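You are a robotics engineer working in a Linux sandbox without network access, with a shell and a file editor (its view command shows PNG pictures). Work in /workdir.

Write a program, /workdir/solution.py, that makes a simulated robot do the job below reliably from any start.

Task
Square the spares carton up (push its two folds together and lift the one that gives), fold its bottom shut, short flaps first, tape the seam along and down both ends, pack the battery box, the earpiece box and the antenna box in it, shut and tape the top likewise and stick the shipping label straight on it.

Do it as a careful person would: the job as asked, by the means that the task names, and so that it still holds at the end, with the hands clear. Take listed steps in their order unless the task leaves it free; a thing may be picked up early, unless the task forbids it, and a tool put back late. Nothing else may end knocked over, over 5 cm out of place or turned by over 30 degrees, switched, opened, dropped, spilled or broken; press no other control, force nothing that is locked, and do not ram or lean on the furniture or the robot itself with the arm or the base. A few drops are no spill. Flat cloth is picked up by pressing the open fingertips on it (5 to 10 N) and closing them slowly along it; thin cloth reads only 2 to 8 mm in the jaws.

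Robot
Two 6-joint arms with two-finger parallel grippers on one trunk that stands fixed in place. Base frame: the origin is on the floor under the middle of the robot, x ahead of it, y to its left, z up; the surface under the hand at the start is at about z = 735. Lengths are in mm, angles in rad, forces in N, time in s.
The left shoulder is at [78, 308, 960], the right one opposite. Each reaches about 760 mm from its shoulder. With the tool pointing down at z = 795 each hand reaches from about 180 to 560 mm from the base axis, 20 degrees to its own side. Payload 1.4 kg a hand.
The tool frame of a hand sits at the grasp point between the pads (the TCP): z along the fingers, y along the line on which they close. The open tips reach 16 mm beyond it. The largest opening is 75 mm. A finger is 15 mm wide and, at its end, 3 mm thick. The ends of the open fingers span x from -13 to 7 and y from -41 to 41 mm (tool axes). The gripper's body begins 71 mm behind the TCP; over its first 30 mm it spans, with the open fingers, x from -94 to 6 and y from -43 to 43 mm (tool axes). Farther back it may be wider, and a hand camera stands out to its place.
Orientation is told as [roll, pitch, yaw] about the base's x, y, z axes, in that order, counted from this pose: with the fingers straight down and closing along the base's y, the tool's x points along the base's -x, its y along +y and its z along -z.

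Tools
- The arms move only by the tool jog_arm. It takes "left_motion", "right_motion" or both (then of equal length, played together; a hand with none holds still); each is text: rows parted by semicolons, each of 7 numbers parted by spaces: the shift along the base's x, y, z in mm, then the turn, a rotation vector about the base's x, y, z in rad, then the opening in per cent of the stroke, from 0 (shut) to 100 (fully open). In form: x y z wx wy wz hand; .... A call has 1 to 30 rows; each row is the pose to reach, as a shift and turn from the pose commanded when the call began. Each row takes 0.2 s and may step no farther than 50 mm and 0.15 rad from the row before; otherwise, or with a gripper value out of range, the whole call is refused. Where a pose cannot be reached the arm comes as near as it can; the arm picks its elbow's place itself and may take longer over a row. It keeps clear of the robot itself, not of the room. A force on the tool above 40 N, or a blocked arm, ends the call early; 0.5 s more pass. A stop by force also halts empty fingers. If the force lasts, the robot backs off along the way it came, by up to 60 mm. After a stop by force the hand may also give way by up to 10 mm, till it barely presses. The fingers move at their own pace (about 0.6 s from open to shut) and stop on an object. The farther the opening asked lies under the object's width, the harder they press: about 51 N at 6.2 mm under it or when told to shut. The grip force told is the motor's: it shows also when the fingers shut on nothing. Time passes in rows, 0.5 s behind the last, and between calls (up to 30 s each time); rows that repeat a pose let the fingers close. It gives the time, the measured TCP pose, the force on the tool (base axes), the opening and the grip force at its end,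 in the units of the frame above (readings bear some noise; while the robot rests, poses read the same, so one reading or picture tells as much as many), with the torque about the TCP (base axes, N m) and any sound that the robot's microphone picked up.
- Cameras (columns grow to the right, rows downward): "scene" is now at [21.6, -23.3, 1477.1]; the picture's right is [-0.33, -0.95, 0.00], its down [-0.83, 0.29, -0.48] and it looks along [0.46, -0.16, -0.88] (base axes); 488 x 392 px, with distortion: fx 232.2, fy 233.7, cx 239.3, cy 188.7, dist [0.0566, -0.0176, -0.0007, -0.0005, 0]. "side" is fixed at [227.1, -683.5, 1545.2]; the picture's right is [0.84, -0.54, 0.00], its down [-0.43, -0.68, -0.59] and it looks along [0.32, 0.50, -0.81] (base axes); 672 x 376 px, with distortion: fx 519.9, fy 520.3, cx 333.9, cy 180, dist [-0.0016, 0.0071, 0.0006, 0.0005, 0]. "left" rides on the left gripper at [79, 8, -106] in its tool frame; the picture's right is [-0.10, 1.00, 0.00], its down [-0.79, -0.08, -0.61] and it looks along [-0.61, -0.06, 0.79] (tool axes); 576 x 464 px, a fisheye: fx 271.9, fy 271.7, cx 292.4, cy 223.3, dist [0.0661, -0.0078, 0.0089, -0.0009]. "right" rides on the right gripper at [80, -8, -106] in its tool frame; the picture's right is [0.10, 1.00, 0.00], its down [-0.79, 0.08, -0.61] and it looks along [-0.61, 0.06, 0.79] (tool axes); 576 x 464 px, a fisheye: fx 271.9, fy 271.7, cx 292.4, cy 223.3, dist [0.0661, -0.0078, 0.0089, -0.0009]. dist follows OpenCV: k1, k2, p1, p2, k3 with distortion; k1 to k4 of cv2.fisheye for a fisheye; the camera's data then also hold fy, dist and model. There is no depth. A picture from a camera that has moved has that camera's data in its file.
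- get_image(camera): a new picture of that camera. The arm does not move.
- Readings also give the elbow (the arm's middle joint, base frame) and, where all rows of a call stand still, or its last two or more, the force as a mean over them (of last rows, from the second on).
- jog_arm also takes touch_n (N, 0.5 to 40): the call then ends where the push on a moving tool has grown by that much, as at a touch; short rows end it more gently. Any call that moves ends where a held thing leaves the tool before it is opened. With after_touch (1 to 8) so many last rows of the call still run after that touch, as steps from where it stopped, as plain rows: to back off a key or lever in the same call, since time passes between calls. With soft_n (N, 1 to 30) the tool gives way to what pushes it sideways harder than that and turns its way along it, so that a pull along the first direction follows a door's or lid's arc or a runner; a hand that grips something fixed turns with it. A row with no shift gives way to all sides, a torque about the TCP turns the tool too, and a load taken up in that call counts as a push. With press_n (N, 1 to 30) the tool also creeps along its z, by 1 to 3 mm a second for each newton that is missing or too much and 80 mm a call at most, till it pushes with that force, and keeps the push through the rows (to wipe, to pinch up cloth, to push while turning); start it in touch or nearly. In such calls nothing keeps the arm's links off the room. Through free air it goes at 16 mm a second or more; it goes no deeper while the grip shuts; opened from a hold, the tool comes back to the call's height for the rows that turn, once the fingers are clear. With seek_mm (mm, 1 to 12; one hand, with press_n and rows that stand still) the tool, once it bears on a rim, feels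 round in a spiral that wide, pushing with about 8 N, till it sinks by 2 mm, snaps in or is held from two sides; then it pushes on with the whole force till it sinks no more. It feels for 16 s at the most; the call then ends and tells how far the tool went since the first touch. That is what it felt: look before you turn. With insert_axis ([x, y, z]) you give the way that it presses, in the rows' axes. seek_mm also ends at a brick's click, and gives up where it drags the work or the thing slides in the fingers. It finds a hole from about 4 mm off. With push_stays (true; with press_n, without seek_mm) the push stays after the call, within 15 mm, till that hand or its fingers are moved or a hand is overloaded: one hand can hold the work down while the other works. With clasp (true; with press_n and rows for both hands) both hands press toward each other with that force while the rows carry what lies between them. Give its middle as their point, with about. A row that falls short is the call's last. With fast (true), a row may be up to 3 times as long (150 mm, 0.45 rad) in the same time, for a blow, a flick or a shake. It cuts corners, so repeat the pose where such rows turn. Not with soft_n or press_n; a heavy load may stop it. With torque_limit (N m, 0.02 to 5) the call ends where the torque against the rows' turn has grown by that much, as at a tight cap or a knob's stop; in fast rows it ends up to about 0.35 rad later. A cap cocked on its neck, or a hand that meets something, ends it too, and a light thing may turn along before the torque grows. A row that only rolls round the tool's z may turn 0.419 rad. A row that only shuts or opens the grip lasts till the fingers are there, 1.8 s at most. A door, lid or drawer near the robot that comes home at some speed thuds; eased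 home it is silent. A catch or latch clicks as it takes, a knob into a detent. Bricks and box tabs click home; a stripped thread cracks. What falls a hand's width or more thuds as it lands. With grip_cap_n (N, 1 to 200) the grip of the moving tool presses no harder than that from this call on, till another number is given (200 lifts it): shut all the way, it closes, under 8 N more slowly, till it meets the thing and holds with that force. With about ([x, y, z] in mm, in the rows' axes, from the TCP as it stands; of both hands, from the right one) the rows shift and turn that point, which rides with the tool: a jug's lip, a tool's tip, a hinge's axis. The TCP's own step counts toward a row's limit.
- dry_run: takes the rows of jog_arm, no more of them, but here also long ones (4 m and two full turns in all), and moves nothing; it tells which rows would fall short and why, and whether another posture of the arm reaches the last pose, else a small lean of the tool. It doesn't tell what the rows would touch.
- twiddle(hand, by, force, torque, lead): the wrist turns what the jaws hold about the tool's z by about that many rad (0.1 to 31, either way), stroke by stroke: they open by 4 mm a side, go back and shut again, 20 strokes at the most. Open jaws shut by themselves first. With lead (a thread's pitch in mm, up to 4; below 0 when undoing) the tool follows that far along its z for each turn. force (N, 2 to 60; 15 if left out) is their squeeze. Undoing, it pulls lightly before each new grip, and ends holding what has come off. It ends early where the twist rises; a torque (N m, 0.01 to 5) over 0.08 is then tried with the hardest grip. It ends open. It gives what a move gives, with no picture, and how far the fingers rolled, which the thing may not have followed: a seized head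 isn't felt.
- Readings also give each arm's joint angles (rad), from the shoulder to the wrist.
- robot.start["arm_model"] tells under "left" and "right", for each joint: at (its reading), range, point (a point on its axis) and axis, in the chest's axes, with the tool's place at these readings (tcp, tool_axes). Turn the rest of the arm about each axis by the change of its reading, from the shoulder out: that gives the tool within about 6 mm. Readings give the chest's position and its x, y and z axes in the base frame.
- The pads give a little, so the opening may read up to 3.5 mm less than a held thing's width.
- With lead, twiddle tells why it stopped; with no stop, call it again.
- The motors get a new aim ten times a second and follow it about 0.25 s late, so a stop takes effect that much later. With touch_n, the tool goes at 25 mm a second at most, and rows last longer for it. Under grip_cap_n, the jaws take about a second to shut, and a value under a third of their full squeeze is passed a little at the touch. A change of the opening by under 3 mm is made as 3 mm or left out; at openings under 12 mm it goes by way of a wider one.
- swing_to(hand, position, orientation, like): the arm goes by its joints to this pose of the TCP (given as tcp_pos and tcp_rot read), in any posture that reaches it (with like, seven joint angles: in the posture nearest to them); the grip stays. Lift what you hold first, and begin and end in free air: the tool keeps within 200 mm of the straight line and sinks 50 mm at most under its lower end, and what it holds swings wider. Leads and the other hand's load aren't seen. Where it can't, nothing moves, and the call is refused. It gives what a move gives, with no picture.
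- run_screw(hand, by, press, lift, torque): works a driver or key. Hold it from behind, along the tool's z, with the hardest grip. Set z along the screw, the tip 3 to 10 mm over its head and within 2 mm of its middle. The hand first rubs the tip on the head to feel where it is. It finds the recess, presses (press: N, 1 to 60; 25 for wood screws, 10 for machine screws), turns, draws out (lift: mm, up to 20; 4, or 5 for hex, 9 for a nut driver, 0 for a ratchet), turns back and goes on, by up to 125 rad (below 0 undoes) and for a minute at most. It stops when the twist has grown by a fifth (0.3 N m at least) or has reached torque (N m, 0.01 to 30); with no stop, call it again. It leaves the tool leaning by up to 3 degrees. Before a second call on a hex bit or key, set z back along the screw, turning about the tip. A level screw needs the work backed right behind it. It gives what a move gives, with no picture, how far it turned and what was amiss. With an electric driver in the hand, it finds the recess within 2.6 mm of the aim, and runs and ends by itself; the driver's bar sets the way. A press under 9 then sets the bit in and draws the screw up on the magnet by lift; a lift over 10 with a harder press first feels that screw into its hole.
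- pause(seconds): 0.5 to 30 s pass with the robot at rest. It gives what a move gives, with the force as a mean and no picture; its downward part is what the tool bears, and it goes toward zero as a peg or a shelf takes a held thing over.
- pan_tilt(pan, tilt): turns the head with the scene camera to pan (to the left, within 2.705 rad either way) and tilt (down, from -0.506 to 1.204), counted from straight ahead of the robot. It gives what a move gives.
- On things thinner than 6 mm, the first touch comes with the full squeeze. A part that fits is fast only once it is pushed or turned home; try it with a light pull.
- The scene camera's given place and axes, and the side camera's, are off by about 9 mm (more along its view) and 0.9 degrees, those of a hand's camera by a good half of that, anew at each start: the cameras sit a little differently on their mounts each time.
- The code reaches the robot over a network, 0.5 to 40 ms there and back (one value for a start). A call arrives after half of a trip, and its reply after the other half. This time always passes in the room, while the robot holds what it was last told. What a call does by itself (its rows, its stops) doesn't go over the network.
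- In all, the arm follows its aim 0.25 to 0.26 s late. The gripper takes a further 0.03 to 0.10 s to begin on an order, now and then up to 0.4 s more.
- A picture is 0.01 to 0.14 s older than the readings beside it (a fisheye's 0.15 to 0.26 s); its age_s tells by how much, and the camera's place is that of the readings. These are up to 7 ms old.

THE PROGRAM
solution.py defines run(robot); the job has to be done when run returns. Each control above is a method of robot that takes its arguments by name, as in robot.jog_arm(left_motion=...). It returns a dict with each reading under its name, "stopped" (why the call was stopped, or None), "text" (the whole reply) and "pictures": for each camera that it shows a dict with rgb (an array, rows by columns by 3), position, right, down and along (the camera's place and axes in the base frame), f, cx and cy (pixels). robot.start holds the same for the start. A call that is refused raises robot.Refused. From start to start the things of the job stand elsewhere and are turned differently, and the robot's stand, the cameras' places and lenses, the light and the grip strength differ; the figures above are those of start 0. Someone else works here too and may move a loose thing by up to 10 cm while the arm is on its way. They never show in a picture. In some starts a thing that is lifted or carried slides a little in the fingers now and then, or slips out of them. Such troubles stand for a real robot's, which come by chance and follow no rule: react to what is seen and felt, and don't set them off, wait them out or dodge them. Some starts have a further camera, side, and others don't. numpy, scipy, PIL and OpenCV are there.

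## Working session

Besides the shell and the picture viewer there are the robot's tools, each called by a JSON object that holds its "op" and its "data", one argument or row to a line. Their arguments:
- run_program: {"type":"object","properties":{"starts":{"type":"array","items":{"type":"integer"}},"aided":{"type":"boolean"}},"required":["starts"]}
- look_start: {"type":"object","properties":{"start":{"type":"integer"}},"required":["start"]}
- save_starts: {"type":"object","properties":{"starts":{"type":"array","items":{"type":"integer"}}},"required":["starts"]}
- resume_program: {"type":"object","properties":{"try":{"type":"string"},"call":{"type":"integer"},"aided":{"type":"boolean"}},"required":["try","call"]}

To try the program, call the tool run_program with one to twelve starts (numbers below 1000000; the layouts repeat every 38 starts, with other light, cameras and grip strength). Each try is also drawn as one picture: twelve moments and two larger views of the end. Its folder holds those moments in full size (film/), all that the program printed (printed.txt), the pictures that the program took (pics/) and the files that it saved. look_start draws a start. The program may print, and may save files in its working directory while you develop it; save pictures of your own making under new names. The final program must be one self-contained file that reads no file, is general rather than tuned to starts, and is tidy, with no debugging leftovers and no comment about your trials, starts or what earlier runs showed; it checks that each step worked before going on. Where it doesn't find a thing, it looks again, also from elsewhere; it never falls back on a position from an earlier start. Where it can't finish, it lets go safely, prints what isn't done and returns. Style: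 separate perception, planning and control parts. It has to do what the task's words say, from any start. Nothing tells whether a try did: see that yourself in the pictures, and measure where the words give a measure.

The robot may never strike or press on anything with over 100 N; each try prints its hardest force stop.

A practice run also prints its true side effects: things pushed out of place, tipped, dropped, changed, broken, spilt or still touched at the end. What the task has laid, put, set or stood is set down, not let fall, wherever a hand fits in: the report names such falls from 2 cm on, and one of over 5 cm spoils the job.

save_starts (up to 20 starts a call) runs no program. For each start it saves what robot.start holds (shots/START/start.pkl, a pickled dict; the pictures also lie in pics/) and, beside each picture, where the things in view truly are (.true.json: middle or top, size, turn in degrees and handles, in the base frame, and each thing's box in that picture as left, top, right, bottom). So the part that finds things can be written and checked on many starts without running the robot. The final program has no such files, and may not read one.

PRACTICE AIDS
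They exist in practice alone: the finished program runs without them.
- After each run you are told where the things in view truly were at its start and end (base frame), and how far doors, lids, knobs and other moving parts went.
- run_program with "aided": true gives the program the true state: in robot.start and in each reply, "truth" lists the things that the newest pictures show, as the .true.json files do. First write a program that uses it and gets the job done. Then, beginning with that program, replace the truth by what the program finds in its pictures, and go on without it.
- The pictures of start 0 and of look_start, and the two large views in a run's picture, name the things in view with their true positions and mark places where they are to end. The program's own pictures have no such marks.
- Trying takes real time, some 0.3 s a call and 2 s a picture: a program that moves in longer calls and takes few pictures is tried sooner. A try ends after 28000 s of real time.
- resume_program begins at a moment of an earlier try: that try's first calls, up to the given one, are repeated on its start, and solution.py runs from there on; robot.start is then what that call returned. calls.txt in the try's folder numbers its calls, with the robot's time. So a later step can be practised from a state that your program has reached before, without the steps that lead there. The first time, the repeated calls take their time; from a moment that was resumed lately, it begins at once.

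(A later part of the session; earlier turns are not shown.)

```bash
cd /workdir; ls; ls runs | tail -5; wc -l src/*; cat src/job.py
```

```text
dev
keep
lab
pics
runs
shots
solution.py
src
start0
tmp
v
089_start1
090_start1
091_start1
092_start1
093_start1
   189 src/control.py
    78 src/eyes.py
   243 src/geometry.py
   653 src/job.py
   506 src/perception.py
   698 src/planning.py
   238 src/things.py
  2605 total
from eyes import *

# ======================================================================================================================
# The steps of the job
# ======================================================================================================================

FINGERTIPS = Load(TIP * EZ)
BOX_SQUEEZE = 12.0


def workable(way, what):
    if way.score <= 0:
        raise Failed(f'the {way.hand} arm has no room to {what}')
    return way


class Job:
    """Each step looks first, and returns True if it finds its work done; else it does the next part of that work."""

    def __init__(self, robot):
        self.arms = Arms(robot)
        self.eyes = Eyes(robot, self.arms)
        self.things = self.arms.things
        self.layout = self.grip = self.grasp = self.gun_spot = None
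        self.unfolded, self.springy, self.packed = set(), set(), []

    def plan(self):
        """What is to be done, the step that does it, and how many turns it may take."""
        return [('look the table over', self.survey, 4),
                ('move the tape gun aside', lambda: self.move_gun(self.layout.aside), 6),
                ('square the carton up', self.square_up, 18),
                ('stand the carton on end', self.stand_up, 5),
                ('fold the bottom shut', lambda: self.fold_shut(self.layout.standing), 18),
                ('tape the bottom', self.tape, 5),
                ('turn the carton over', self.turn_over, 9),
                ('pack the boxes', self.pack, 14),
                ('fold the top shut', lambda: self.fold_shut(self.layout.packing), 18),
                ('tape the top', self.tape, 5),
                ('stick the label on', self.label, 5),
                ('put the tape gun back', lambda: self.move_gun(self.layout.back), 5)]

    def repeat(self, step, turns):
        for _ in range(turns):
            try:
                if step():
                    return True
            except Failed as trouble:
                print(f'Trouble: {trouble}.')
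                self.let_go()
        return False

    def let_go(self):
        """Sets the gun down if it is held, and frees both hands."""
        for part in (self.put_gun_back, lambda: self.arms.let_go('left'), lambda: self.arms.let_go('right')):
            try:
                part()
            except Failed as trouble:
                print(f'Trouble: {trouble}.')

    @property
    def carton(self):
        return self.things['carton']

    @property
    def table(self):
        return self.things['table']

    def around(self, hand, *without):
        """What a hand that works alone has to keep clear of."""
        return self.arms.obstacles(*without) + [self.arms.balls([OTHER[hand]], 15)]

    # Looking ----------------------------------------------------------------------------------------------------------

    def survey(self):
        if 'scene' not in self.eyes.mounts:
            self.eyes.calibrate_head()
        table = self.eyes.find('table', find_table)
        leaflet = self.eyes.search(lambda picture: find_leaflet(picture, table))
        if leaflet:
            self.things['leaflet'] = leaflet
        self.see_feeder()
        for hand in HANDS:
            if hand not in self.eyes.mounts:
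                self.eyes.calibrate_arm(hand, self.see_flat)
        fixed = self.arms.obstacles('table', 'gun', 'carton', *BOX_SIZES)
        self.layout = Layout(table, fixed, self.see_gun(), self.see_flat())
        self.see_boxes()
        return True

    def see_feeder(self):
        guess = Feeder(self.table.x + 350, self.table.y - 170, 0)
        return self.eyes.find('feeder', lambda picture: find_feeder(picture, guess, 200, self.table))

    def see_gun(self):
        guess = Gun(self.table.x + 210, self.table.y - 820, 0)
        return self.eyes.find('gun', lambda picture: find_gun(picture, guess, 200, range(-48, 97, 8), self.table))

    def see_flat(self):
        guess = Tube(self.table.x + 190, self.table.y - 430, -90)
        return self.eyes.find('carton', lambda picture: find_flat(picture, guess, 200, range(-180, 0, 6), self.table))

    def see_box(self, name):
        guess = Box(self.table.x + 190, self.table.y - 190, 0, name)
        return self.eyes.find(name, lambda picture: find_box(picture, guess, 300, self.table))

    def see_boxes(self):
        return [self.see_box(name) for name in BOX_SIZES if name not in self.packed]

    def see_carton(self, *guesses, reach=120, turn=20, hands=HANDS):
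        """The carton in the likeliest of these states, each given with its doubts."""
        return self.eyes.find('carton', lambda picture: find_likeliest(picture, guesses, reach, turn, self.table), hands)

    def see_lying(self):
        tube = self.carton
        return self.see_carton(*[(replace(tube, angle=angle), {'angle': np.maximum(angle + vec(-10, 0, 10), 2)})
                                 for angle in ((2, 30, 60, 90) if tube.angle > 10 else (2,))])

    def see_standing(self):
        doubts = {side: range(-15, 106, 10) for side in self.unfolded}
        self.unfolded = set()
        return self.see_carton((self.carton, doubts))

    # Moving things on the table ---------------------------------------------------------------------------------------

    def drag(self, ways, name, force):
        """The hands bear on a thing with their fingertips and take it along."""
        def aims(stations, down, onward=0.0):
            return {hand: [way.aim(i, 0, onward * unit(way.tip(i) - way.tip(i - 1) + 1e-6) - down * EZ) for i in stations]
                    for hand, way in ways.items()}

        for hand, way in ways.items():
            self.arms.loads[hand] = FINGERTIPS
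            self.arms.travel(hand, workable(way, f'drag the {name}').aim(0, 0))
        self.eyes.confirm(name, hand if len(ways) == 1 else None)
        last = len(way.p) - 1
        self.arms.go(step=12, **aims([1], 0))
        self.arms.go(rise=2.5, **aims([1, 1], force))
        self.arms.go(step=10, turn=0.05, **aims(range(2, last), force, 0.45 * force + 0.2))
        self.arms.go(step=15, **aims([last - 1, last], 0))
        self.arms.loads.update(dict.fromkeys(ways, Load()))

    def park_box(self, keep_out):
        """Drags one box out of the way or into reach; False if none needs it."""
        boxes = self.see_boxes()
        moves = parking_moves(boxes, keep_out, self.arms.obstacles('table', *BOX_SIZES), self.table)
        if moves:
            box, goal = moves[0]
            self.drag({'left': box_dragging_way(box, goal, self.around('left', box.name))}, box.name, 4)
        return bool(moves)

    def pinch(self, way):
        """The left hand comes down over an upright flap and shuts on it."""
        self.arms.travel('left', way.aim(0, 60))
        self.arms.go(step=15, left=way.aim(1))
        self.arms.jaws('left', 30, 10, 0, 0, 0)
        self.check_pinch()

    def check_pinch(self):
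        if not 1 < self.arms.width('left') < 7:
            raise Failed('the flap is not between the fingers')

    def unpinch(self):
        self.arms.go(left=[Aim(grip=grip, push=ZERO) for grip in (15, 30, 45, 60)])
        aim = self.arms.aims['left']
        self.arms.go(step=15, left=Aim(aim.p - 45 * aim.R[:, 2] + 15 * EZ))

    def tow(self, spot):
        way = workable(towing_way(self.carton, spot, self.around('left', 'carton')), 'tow the carton')
        self.pinch(way)
        self.things['carton'] = self.carton.put(spot)
        self.arms.go(step=10, turn=0.04, left=[way.aim(i, push=0.8 * EZ) for i in (2, 3)])
        self.unpinch()

    # The tape gun -----------------------------------------------------------------------------------------------------

    def take_gun(self, way):
        gun = self.things['gun']
        self.arms.travel('right', workable(way, 'take the tape gun').aim(0, 60))
        self.eyes.confirm('gun', 'right')
        self.arms.go(step=15, right=way.aim(1))
        self.arms.go(cap=200, right=[Aim(grip=grip) for grip in (40, 30, 0, 0, 0)])
        self.check_gun()
        self.grip, self.grasp, self.gun_spot = gun.local(way.p[1]), gun.R.T @ way.R[1], self.things.pop('gun')
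        self.arms.loads['right'] = Load((Gun.ROLLER - self.grip) @ self.grasp, (Gun.BALANCE - self.grip) @ self.grasp,
                                        Gun.WEIGHT, gun_balls(self.grasp, self.grip))
        self.arms.go(step=10, right=Aim(way.p[1] + 25 * EZ))
        self.check_gun()

    def check_gun(self):
        if not 17 < self.arms.width('right') < 27:
            raise Failed("the tape gun's handle is not between the fingers")

    def put_gun(self, spot):
        p, R = spot.world(self.grip), spot.R @ self.grasp
        self.arms.go(turn=0.08, right=Aim(p + 25 * EZ, R))
        self.arms.go(step=8, right=Aim(p))
        self.arms.loads['right'], self.things['gun'], self.grasp = Load(), spot, None
        self.arms.go(right=[Aim(), Aim(), Aim(grip=30), Aim(grip=45), Aim(grip=60), Aim(), Aim(p + 55 * EZ)])

    def put_gun_back(self):
        if self.grasp is not None and self.arms.width('right') < 10:
            self.grasp = None
        if self.grasp is not None:
            spot = self.gun_spot
            self.arms.go(right=[Aim(push=ZERO), Aim(self.arms.aims['right'].p + 20 * EZ)])
            self.arms.travel('right', Aim(spot.world(self.grip) + 55 * EZ, spot.R @ self.grasp))
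            self.put_gun(spot)

    def move_gun(self, spot):
        gun, obstacles = self.see_gun(), self.around('right', 'gun')
        if gun.near(spot, 18, 9):
            return True
        way = gun_moving_way(gun, spot, obstacles)
        if way.score < 0.1 and gun.yaw > -10 and gun_moving_way(gun, gun, obstacles).score < 0.1:
            return self.drag({'right': gun_nudging_way(gun, obstacles)}, 'gun', 0)
        self.take_gun(way)
        self.put_gun(spot)

    # Squaring the carton up -------------------------------------------------------------------------------------------

    def square_up(self):
        tube = self.see_lying()
        if tube.angle > 84:
            return True
        if tube.angle < 10:
            if self.park_box(self.layout.keep_out()):
                return False
            if not self.layout.suits(tube):
                stop = self.layout.next_stop(tube)
                self.drag(flat_dragging_ways(tube, stop, self.arms.obstacles('carton')), 'carton', 5)
                self.things['carton'] = tube.put(stop)
                return False
        for way in squaring_ways(tube, self.arms.obstacles('carton')):
            workable(way, 'square the carton up')
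        self.raise_wall(tube)
        self.overfold(tube)

    def raise_wall(self, tube):
        """Pushes the two folds together and lifts the one that gives."""
        arms, rows = self.arms, [row for row in RAISING if row[0] > min(tube.angle, 85) - 4]
        angle, force, lag, lean = rows[0]
        arms.travel('left', backing_aim(tube, 25, 60))
        arms.travel('right', raising_aim(tube, angle, 25, lag - 60, lean))
        self.eyes.confirm('carton')
        self.things['carton'] = replace(tube, angle=92)
        for out, push, down, step in ((18, 0, 3, 20), (2, 3, 3, 10), (2, 0.3 * force, 6, 10), (2, 0.6 * force, 7, 10)):
            arms.go(step=step, rise=2, left=backing_aim(tube, out, 0, push=push * tube.a - down * EZ),
                    right=raising_aim(tube, angle, out, lag + 3, lean, -push * tube.a - 2 * EZ * (angle < 10)))
            self.check_folds(tube, angle)
        for angle, force, lag, lean in rows:
            arms.go(step=4 if angle < 12 else 10, rise=2.5, left=Aim(push=force * tube.a - (3 + force / 6) * EZ),
                    right=raising_aim(tube, angle, 2 + 0.4 * lag, lag, lean, -force * tube.a))
            self.check_folds(tube, angle)

    def check_folds(self, tube, angle):
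        left, right = (tube.local(self.arms.point(hand))[0] for hand in HANDS)
        if right - left < 2 * Tube.HALF_FLOOR + Tube.WALL * cos(angle) - 45:
            raise Failed('a fingertip slipped off its fold')

    def overfold(self, tube):
        """Holds the wall far beyond square for a while, so that it springs back to square."""
        arms = self.arms
        arms.go(turn=0.07, left=backing_aim(tube, 3, 3, 1.5, 2 * tube.a - 3 * EZ))
        arms.go(step=10, right=[overfolding_aim(tube, angle, 2) for angle in (100, 110, 118)] + [overfolding_aim(tube, 120, 1, 3)])
        arms.pause(20)
        p = arms.aims['left'].p
        arms.go(step=15, left=[Aim(push=ZERO), Aim(p - 40 * tube.a + 30 * EZ), Aim(p - 120 * tube.a + 200 * EZ)])
        arms.go(step=10, right=overfolding_aim(tube, 137, 1, 3))
        arms.pause(25)
        arms.go(step=10, right=[overfolding_aim(tube, angle) for angle in range(130, 60, -10)])
        arms.go(right=Aim(arms.aims['right'].p + 30 * tube.a + 50 * EZ))

    def stand_up(self):
        """Pinches the upper bottom flap, and stands the carton on its top flaps."""
        arms, spot = self.arms, self.layout.standing
        if isinstance(self.carton, Tube):
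            self.see_lying()
        else:
            self.see_carton((self.carton, {}), (self.layout.flat.toward(spot, 0.5), {'angle': (80, 90, 100)}), turn=30)
        if isinstance(self.carton, Carton):
            return True
        tube, obstacles = self.carton, self.around('left', 'carton')
        spot = choose(around(spot, (-20, 0, 20), range(-60, 31, 30), (-15, 0, 10)), lambda carton: (
            room([carton], arms.obstacles('carton', 'table')) / 20, tipping_way(tube, carton, obstacles).score + 0.3))
        way = tipping_way(tube, spot, obstacles)
        if way.score <= 0:
            return self.drag({'right': tube_nudging_way(tube, self.around('right', 'carton'))}, 'carton', 0)
        arms.travel('left', way.aim(0, 70))
        arms.go(step=15, left=[way.aim(1)] + [Aim(grip=25)] * 3)
        self.things['carton'] = spot
        arms.go(left=[Aim(*between((way.p[1], way.R[1]), (way.p[2], way.R[2]), share), grip)
                      for share, grip in ((0.25, 18), (0.5, 12), (0.75, 6), (1, 0), (1, 0), (1, 0))])
        self.check_pinch()
        arms.go(step=12, turn=0.05, left=[way.aim(i, push=row[4] * EZ) for i, row in enumerate(TIPPING[1:], 3)])
        arms.go(step=15, left=[Aim(grip=grip, push=ZERO) for grip in (8, 16, 24, 32, 40)] + [way.aim(-1)])

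    # Folding flaps ----------------------------------------------------------------------------------------------------

    def fold_shut(self, folding_spot):
        carton = self.see_standing()
        taping_spot = self.layout.taping[carton.rim]
        standing = [side for side in SHORT_FLAPS if getattr(carton, side) < 76 or side in self.springy]
        if standing and carton.back < 30:
< truncated lines 330-388 >
...lace(self.carton, **{side: 52})

    # Taping -----------------------------------------------------------------------------------------------------------

    def tape(self):
        carton = self.see_carton(*[(self.carton.shut(), {})] * bool(self.unfolded), (replace(self.carton, front=52, back=50), {}))
        if carton.front > 80 and self.is_taped():
            self.unfolded = set()
            return True
        gun = self.see_gun()
        way = gun_way(gun, self.around('right', 'gun'))
        if way.score < 0.15 and not self.move_gun(self.layout.ready):
            return False
        self.take_gun(way)
        self.arms.go(right=Aim(self.arms.aims['right'].p + 60 * EZ))
        self.check_gun()
        self.hold_seam()
        Taping(self).run()
        self.put_gun_back()

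    def is_taped(self):
        """The head sees the seam and the left end; the right hand has to look at the right end."""
        carton, picture, edge = self.carton, self.eyes.picture(), HALF_LONG - 8
        if (taped_share(picture, carton, (-edge, 0, 4), (edge, 0, 4)) < 0.94
                or taped_share(picture, carton, (-HALF_LONG, 0, -6), (-HALF_LONG, 0, -38)) < 0.85):
            return False
        way = looking_way('right', carton.at(HALF_LONG, 0, -25), carton.a, self.around('right'))
        self.arms.travel('right', workable(way, 'look at the tape').aim(0, 100))
        picture = self.eyes.hand_picture('right')
        return taped_share(picture, find_again(picture, carton) or carton, (HALF_LONG, 0, -6), (HALF_LONG, 0, -38)) > 0.85

    def hold_seam(self):
        way = workable(seam_holding_way(self.carton, self.arms.obstacles('carton')), 'hold the long flaps')
        self.arms.travel('left', way.aim(0, 100))
        self.eyes.confirm('carton')
        self.unfolded.update(LONG_FLAPS)
        self.arms.go(step=12, left=[way.aim(1, push=-3 * EZ), way.aim(2, push=-21 * EZ)])
        if self.arms.point('left')[2] > self.carton.rim + 30:
            raise Failed('the long flaps do not go down')
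        self.things['carton'] = self.carton.shut()

    # Turning the carton over ------------------------------------------------------------------------------------------

    def turn_over(self):
        upright, spot, first = self.layout.packing, self.layout.rolling, 0
        carton = self.see_carton((spot.put(self.carton), {}), turn=25)
        roll = find_roll(self.eyes.picture(), carton)
        if roll == 180:
            self.things['carton'] = upright.put(carton)
            return True
        if roll == 90:
            first, carton = ON_SIDE, replace(carton, rim=TABLE + 2 * HALF_WIDE - 4)
            spot = Carton(*rolling_blocks(spot, upright)[first].middle[:2], upright.yaw)
            upright = Carton(*carton.world(spot.local(upright.origin))[:2], carton.yaw)
        if carton.near(spot, 22, 8):
            self.roll(rolling_blocks(carton, upright)[first:], [row[4] for row in ROLLING[first:]])
        else:
            self.drag(shut_dragging_ways(carton, spot, self.arms.obstacles('carton')), 'carton', 5)
            self.things['carton'] = carton.put(spot)

    def roll(self, blocks, downs):
        """Clasps the end walls near an upper edge, and rolls the carton over backward between the fingers."""
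        def aims(stations, force):
            return {hand: [way.aim(i, 0, TOWARD_MIDDLE[hand] * force * blocks[i].R[:, 0] - downs[i] * EZ)
                           for i in stations] for hand, way in ways.items()}

        def apart(i, out, up):
            return {hand: Aim(way.p[i] - TOWARD_MIDDLE[hand] * out * blocks[i].R[:, 0] + up * EZ, way.R[i], 0, ZERO)
                    for hand, way in ways.items()}

        arms, obstacles = self.arms, self.arms.obstacles('carton')
        ways = {hand: workable(clasping_way(hand, blocks, obstacles), 'turn the carton over') for hand in HANDS}
        for hand, aim in apart(0, 25, 0).items():
            arms.loads[hand] = Load(13 * EZ)
            arms.travel(hand, aim)
        arms.go(step=8, rise=2.5, **{hand: aims([0], 0)[hand] + aims([0], 10)[hand] for hand in HANDS})
        for last in range(1, len(blocks)):
            if min(abs(arms.force(hand) @ blocks[last - 1].R[:, 0]) for hand in HANDS) < 2.5:
                raise Failed('the carton slipped out of the clasp')
            arms.go(step=12, turn=0.05, **aims([last], 10))
        arms.go(**aims([last], 0))
        arms.go(step=15, **apart(last, 30, 20))
        arms.loads.update(dict.fromkeys(HANDS, Load()))
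        self.things['carton'] = self.layout.packing

    # Packing ----------------------------------------------------------------------------------------------------------

    def pack(self):
        waiting = [name for name in BOX_SIZES if name not in self.packed]
        if not waiting:
            return True
        carton, box = self.see_standing(), self.see_boxes()[0]
        if packing_way(carton, self.arms.obstacles('carton')).score < 0.15 and not carton.near(self.layout.packing, 12, 4):
            return self.tow(self.layout.packing)
        way = grasping_way(box, self.around('left', box.name))
        if way.score < 0.05 and self.park_box([carton.body()]):
            return False
        self.take_box(box, workable(way, f'take the {box.name}'))
        self.put_box(box, carton)
        self.look_inside()

    def take_box(self, box, way):
        arms, (length, width, height) = self.arms, box.size
        arms.travel('left', way.aim(0, min(100, (width + 26) / STROKE)))
        self.eyes.confirm(box.name, 'left')
        arms.go(step=12, left=way.aim(1))
        arms.jaws('left', *[0] * 8, cap=BOX_SQUEEZE)
        self.check_box(box)
        middles = box.world(grid((15 - length / 2, 0, length / 2 - 15), [0], [height / 2]).T)
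        arms.loads['left'] = Load(balls=np.c_[(middles - way.p[1]) @ way.R[1], [width / 2 + 3] * 3])
        del self.things[box.name]
        arms.go(step=15, left=way.aim(0))
        self.check_box(box)

    def check_box(self, box):
        if abs(self.arms.width('left') - box.size[1]) > 10:
            raise Failed(f'the {box.name} is not between the fingers')

    def put_box(self, box, carton):
        """Sets a box on the floor and, gripped anew at its end, draws it to the middle, clear of the short flaps."""
        def aims(*stations):
            return [packing_aim(carton, NEAREST + along, *rest) for along, *rest in stations]

        arms, (length, width, _), lane = self.arms, box.size, LANES[box.name]
        arms.travel('left', *aims((3, 0, 965)))
        self.check_box(box)
        arms.go(step=15, left=aims((3, 0, 880), (3, 0, 800)))
        for lane in lane + vec(0, 9, -9):
            arms.go(step=8, left=aims((0, lane, 795, None, ZERO), (0, lane, 760), (0, lane, 753, None, -1.5 * EZ)))
            if arms.point('left')[2] < 768:
                break
        arms.loads['left'], loose = Load(), [Aim(grip=(width + 9) / STROKE)] * 4
        back = min(13, NEAREST + FROM_END - length / 2)
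        arms.go(step=6, left=loose + aims((back + 2, lane, 757, None, ZERO)) + [Aim()] * 2 + [Aim(grip=0)] * 5
                + aims((-2, lane, 759)) + [Aim()] * 2 + loose)
        arms.go(step=12, cap=200, left=aims((0, lane, 800)))
        if len(self.packed) == 1:
            arms.go(step=8, left=[Aim(grip=0)] * 3 + aims((-4, 0, 795), (-4, 0, 757)))
            arms.jaws('left', 15, 30, 45, 60, 72, 72, 50, 40)
            arms.go(step=12, left=aims((-4, 0, 800)))
        arms.go(step=18, left=aims((3, 0, 805), (3, 0, 965)))

    def look_inside(self):
        way = looking_way('left', self.carton.at(0, 0, -75), EZ, self.around('left'), 320)
        self.arms.travel('left', workable(way, 'look into the carton').aim(0, 100))
        picture = self.eyes.hand_picture('left')
        self.packed = [name for name in BOX_SIZES if is_inside(picture, self.carton, name)]

    # Labelling --------------------------------------------------------------------------------------------------------

    def label(self):
        carton = self.see_carton((self.carton, {}))
        label = find_label(self.eyes.picture(), carton)
        if label:
            self.press_label(label)
            return True
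        feeder = self.see_feeder()
        peeling, laying = labelling_ways(feeder, carton, self.arms.obstacles('feeder', 'carton'))
        arms = self.arms
        arms.travel('left', workable(peeling, 'take the label').aim(0, 30))
        arms.go(step=8, cap=200, left=[peeling.aim(1), peeling.aim(2)] + [Aim(grip=grip) for grip in (15, 8, 0, 0, 0)])
        arms.go(step=8, left=[peeling.aim(i) for i in range(3, len(PEELING))])
        self.eyes.hand_picture('left')
        arms.loads['left'] = Load(balls=vec((0, 0, 50, 45), (0, 0, 85, 45)))
        arms.travel('left', workable(laying, 'lay the label').aim(0), step=30, turn=0.1)
        arms.go(step=5, left=[laying.aim(i) for i in range(1, 6)])
        arms.loads['left'] = Load()
        way = self.dab(carton.at(35, LABEL_LANE, 4))
        arms.go(step=4, left=[laying.aim(6, 14)] * 4 + [laying.aim(7), laying.aim(8)])
        arms.go(step=15, right=[Aim(push=ZERO), way.aim(-1)])

    def dab(self, point):
        """The right fingertips come down on a point and press on it."""
        way = workable(pressing_way('right', point[None], self.around('right', 'carton')), 'press the label')
        self.arms.travel('right', way.aim(0, 0))
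        self.arms.go(step=8, right=[way.aim(1), way.aim(1, push=-8 * EZ), Aim()])
        return way

    def press_label(self, label):
        points = label.world(grid((46, 23, 0, -23, -46), [0], [label.z - TABLE]).T)
        way = workable(pressing_way('right', points, self.around('right', 'carton')), 'press the label')
        self.arms.travel('right', way.aim(0, 0))
        for i in range(1, len(points) + 1):
            above = Aim(way.p[i] + 14 * EZ, way.R[i], 0, ZERO)
            self.arms.go(step=10, right=[above, way.aim(i), way.aim(i, push=-8 * EZ), Aim(), Aim(push=ZERO), above])
        self.arms.go(right=way.aim(-1))


class Taping:
    """One run of the gun: up the right end, along the seam and down the left end, where the blade cuts the tape.

    A station is the roller's place along the seam and above the rim, the gun's lean, and its push along a and down.
    """
    WALL, TOP = HALF_LONG + ROLLER_RADIUS, 4 + ROLLER_RADIUS

    def __init__(self, job):
        self.job, self.arms, self.carton, self.grasp, self.lead = job, job.arms, job.carton, job.grasp, ZERO
        self.low = -56 if job.carton.rim == RIM_BOTTOM_UP else -44

    @staticmethod
    def place(along, up, lean, push=0.0, down=0.0):
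        """Where the roller is to be read: under a push, the wrist bends aside by more than its motors tell."""
        return vec(along, -0.5 * push, up)

    def aim(self, along, up, lean, push=0.0, down=0.0):
        along, across, up = self.place(along, up, lean, push) + self.lead
        return roller_aim(self.carton, self.grasp, along, up, lean, across, push * self.carton.a - down * EZ)

    def roller(self):
        return self.carton.local(self.arms.point('right', (Gun.ROLLER - Gun.GRIP) @ self.grasp))

    def move(self, *stations, step=8):
        """Goes through stations and tells what was heard. The next move makes up for the roller's drift."""
        self.arms.sounds = ''
        self.arms.go(step=step, turn=0.05, rise=2.5, right=[self.aim(*station) for station in stations])
        self.job.check_gun()
        free = np.abs(self.arms.aims['right'].push @ self.carton.R) < 2
        self.lead = np.clip(self.lead + 0.6 * free * (self.place(*stations[-1]) - self.roller()), -25, 25)
        return self.arms.sounds

    def sight(self):
        """Finds how far the roller really is to the side of the seam, as the gun sags in the fingers."""
        self.arms.travel('right', self.aim(90, 45, 14))
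        self.job.check_gun()
        self.see_seam()
        (p, R), expected, across = self.arms.pose('right'), self.carton.world(self.roller()), self.carton.b
        seen = self.job.eyes.search(lambda picture: find_roller(picture, expected, R @ self.grasp.T), hands=())
        if seen is None:
            raise Failed('the roller was not found')
        seen = expected + (seen - expected) @ across * across
        self.grasp = self.grasp @ Rotation.align_vectors([(expected - p) @ R], [(seen - p) @ R])[0].as_matrix()

    def see_seam(self):
        self.carton = self.carton.put(find_again(self.job.eyes.picture(), self.job.carton.put(self.carton)) or self.carton)

    def climb(self):
        wall, low = self.WALL, self.low - 4
        self.move((wall + 30, 45, 14), (wall + 25, low, 14), step=20)
        self.move((wall + 16, low, 14))
        self.move((wall + 3, low, 14), (wall, low + 2, 14, -7.5))
        for up in (-32, -10):
            self.move((wall, up, 15, -7.5))
        self.move((wall, -10, 16), (wall + 3, 20, 20), (HALF_LONG - 8, 22, 24), (HALF_LONG - 10, self.TOP, 26),
                  (HALF_LONG - 10, self.TOP, 26, 0, 7))
        self.carton = replace(self.carton, rim=self.carton.rim + np.clip(self.roller()[2] - self.TOP, -15, 10))

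    def cross(self, *places):
        for along in places:
            self.move((along, self.TOP, np.interp(along, (-100, 50, 115), (42, 35, 26)), -0.5, 7.5))

    def descend(self):
        wall = -self.WALL
        for along in (-112, -128, -140, -152):
            self.move((along, self.TOP, 42, 0, 6.5))
            if self.roller()[2] < -3:
                break
        self.lead = ZERO
        self.move((wall - 6, -18, 43))
        self.move((wall - 3, -18, 43))
        self.move((wall, -20, 43, 6.5, 1.5))
        self.move((wall, -34, 44, 6.5, 1))
        self.move((wall, self.low + 4, 44, 6.5, 1))
        for lean in range(41, 25, -3):
            if 'snap' in self.move((wall, self.low + 4, lean, 6.5, 1)):
                break
        self.move((wall, self.low + 4, lean), (wall - 35, self.low + 8, 35), (wall - 35, 50, 35), step=15)

    def run(self):
        arms, a, b = self.arms, self.carton.a, self.carton.b
        way = workable(side_holding_way(self.carton, arms.obstacles('carton')), 'hold the carton')
        self.sight()
        self.climb()
        self.cross(90, 50)
        p = arms.aims['left'].p
        arms.go(left=[Aim(p - 20 * a, push=ZERO), Aim(p + 25 * EZ - 80 * a + 30 * b)])
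        arms.travel('left', Aim(way.p[2] + 60 * EZ + 90 * b - 40 * a, way.R[2], 0))
        self.see_seam()
        self.cross(10, -35, -80)
        arms.go(left=[Aim(way.p[2] + 40 * EZ + 30 * b), way.aim(2), way.aim(2, push=-18 * EZ)])
        self.descend()
        arms.go(left=[Aim(push=ZERO), Aim(way.p[2] + 30 * EZ + 40 * b)])
        arms.rest(['left'])


def run(robot):
    job = Job(robot)
    plan = job.plan()
    while plan and job.repeat(*plan[0][1:]):
        plan.pop(0)
    if plan:
        print('Not done:', '; '.join(what for what, _, _ in plan))
    job.repeat(lambda: job.arms.rest() or True, 2)
```

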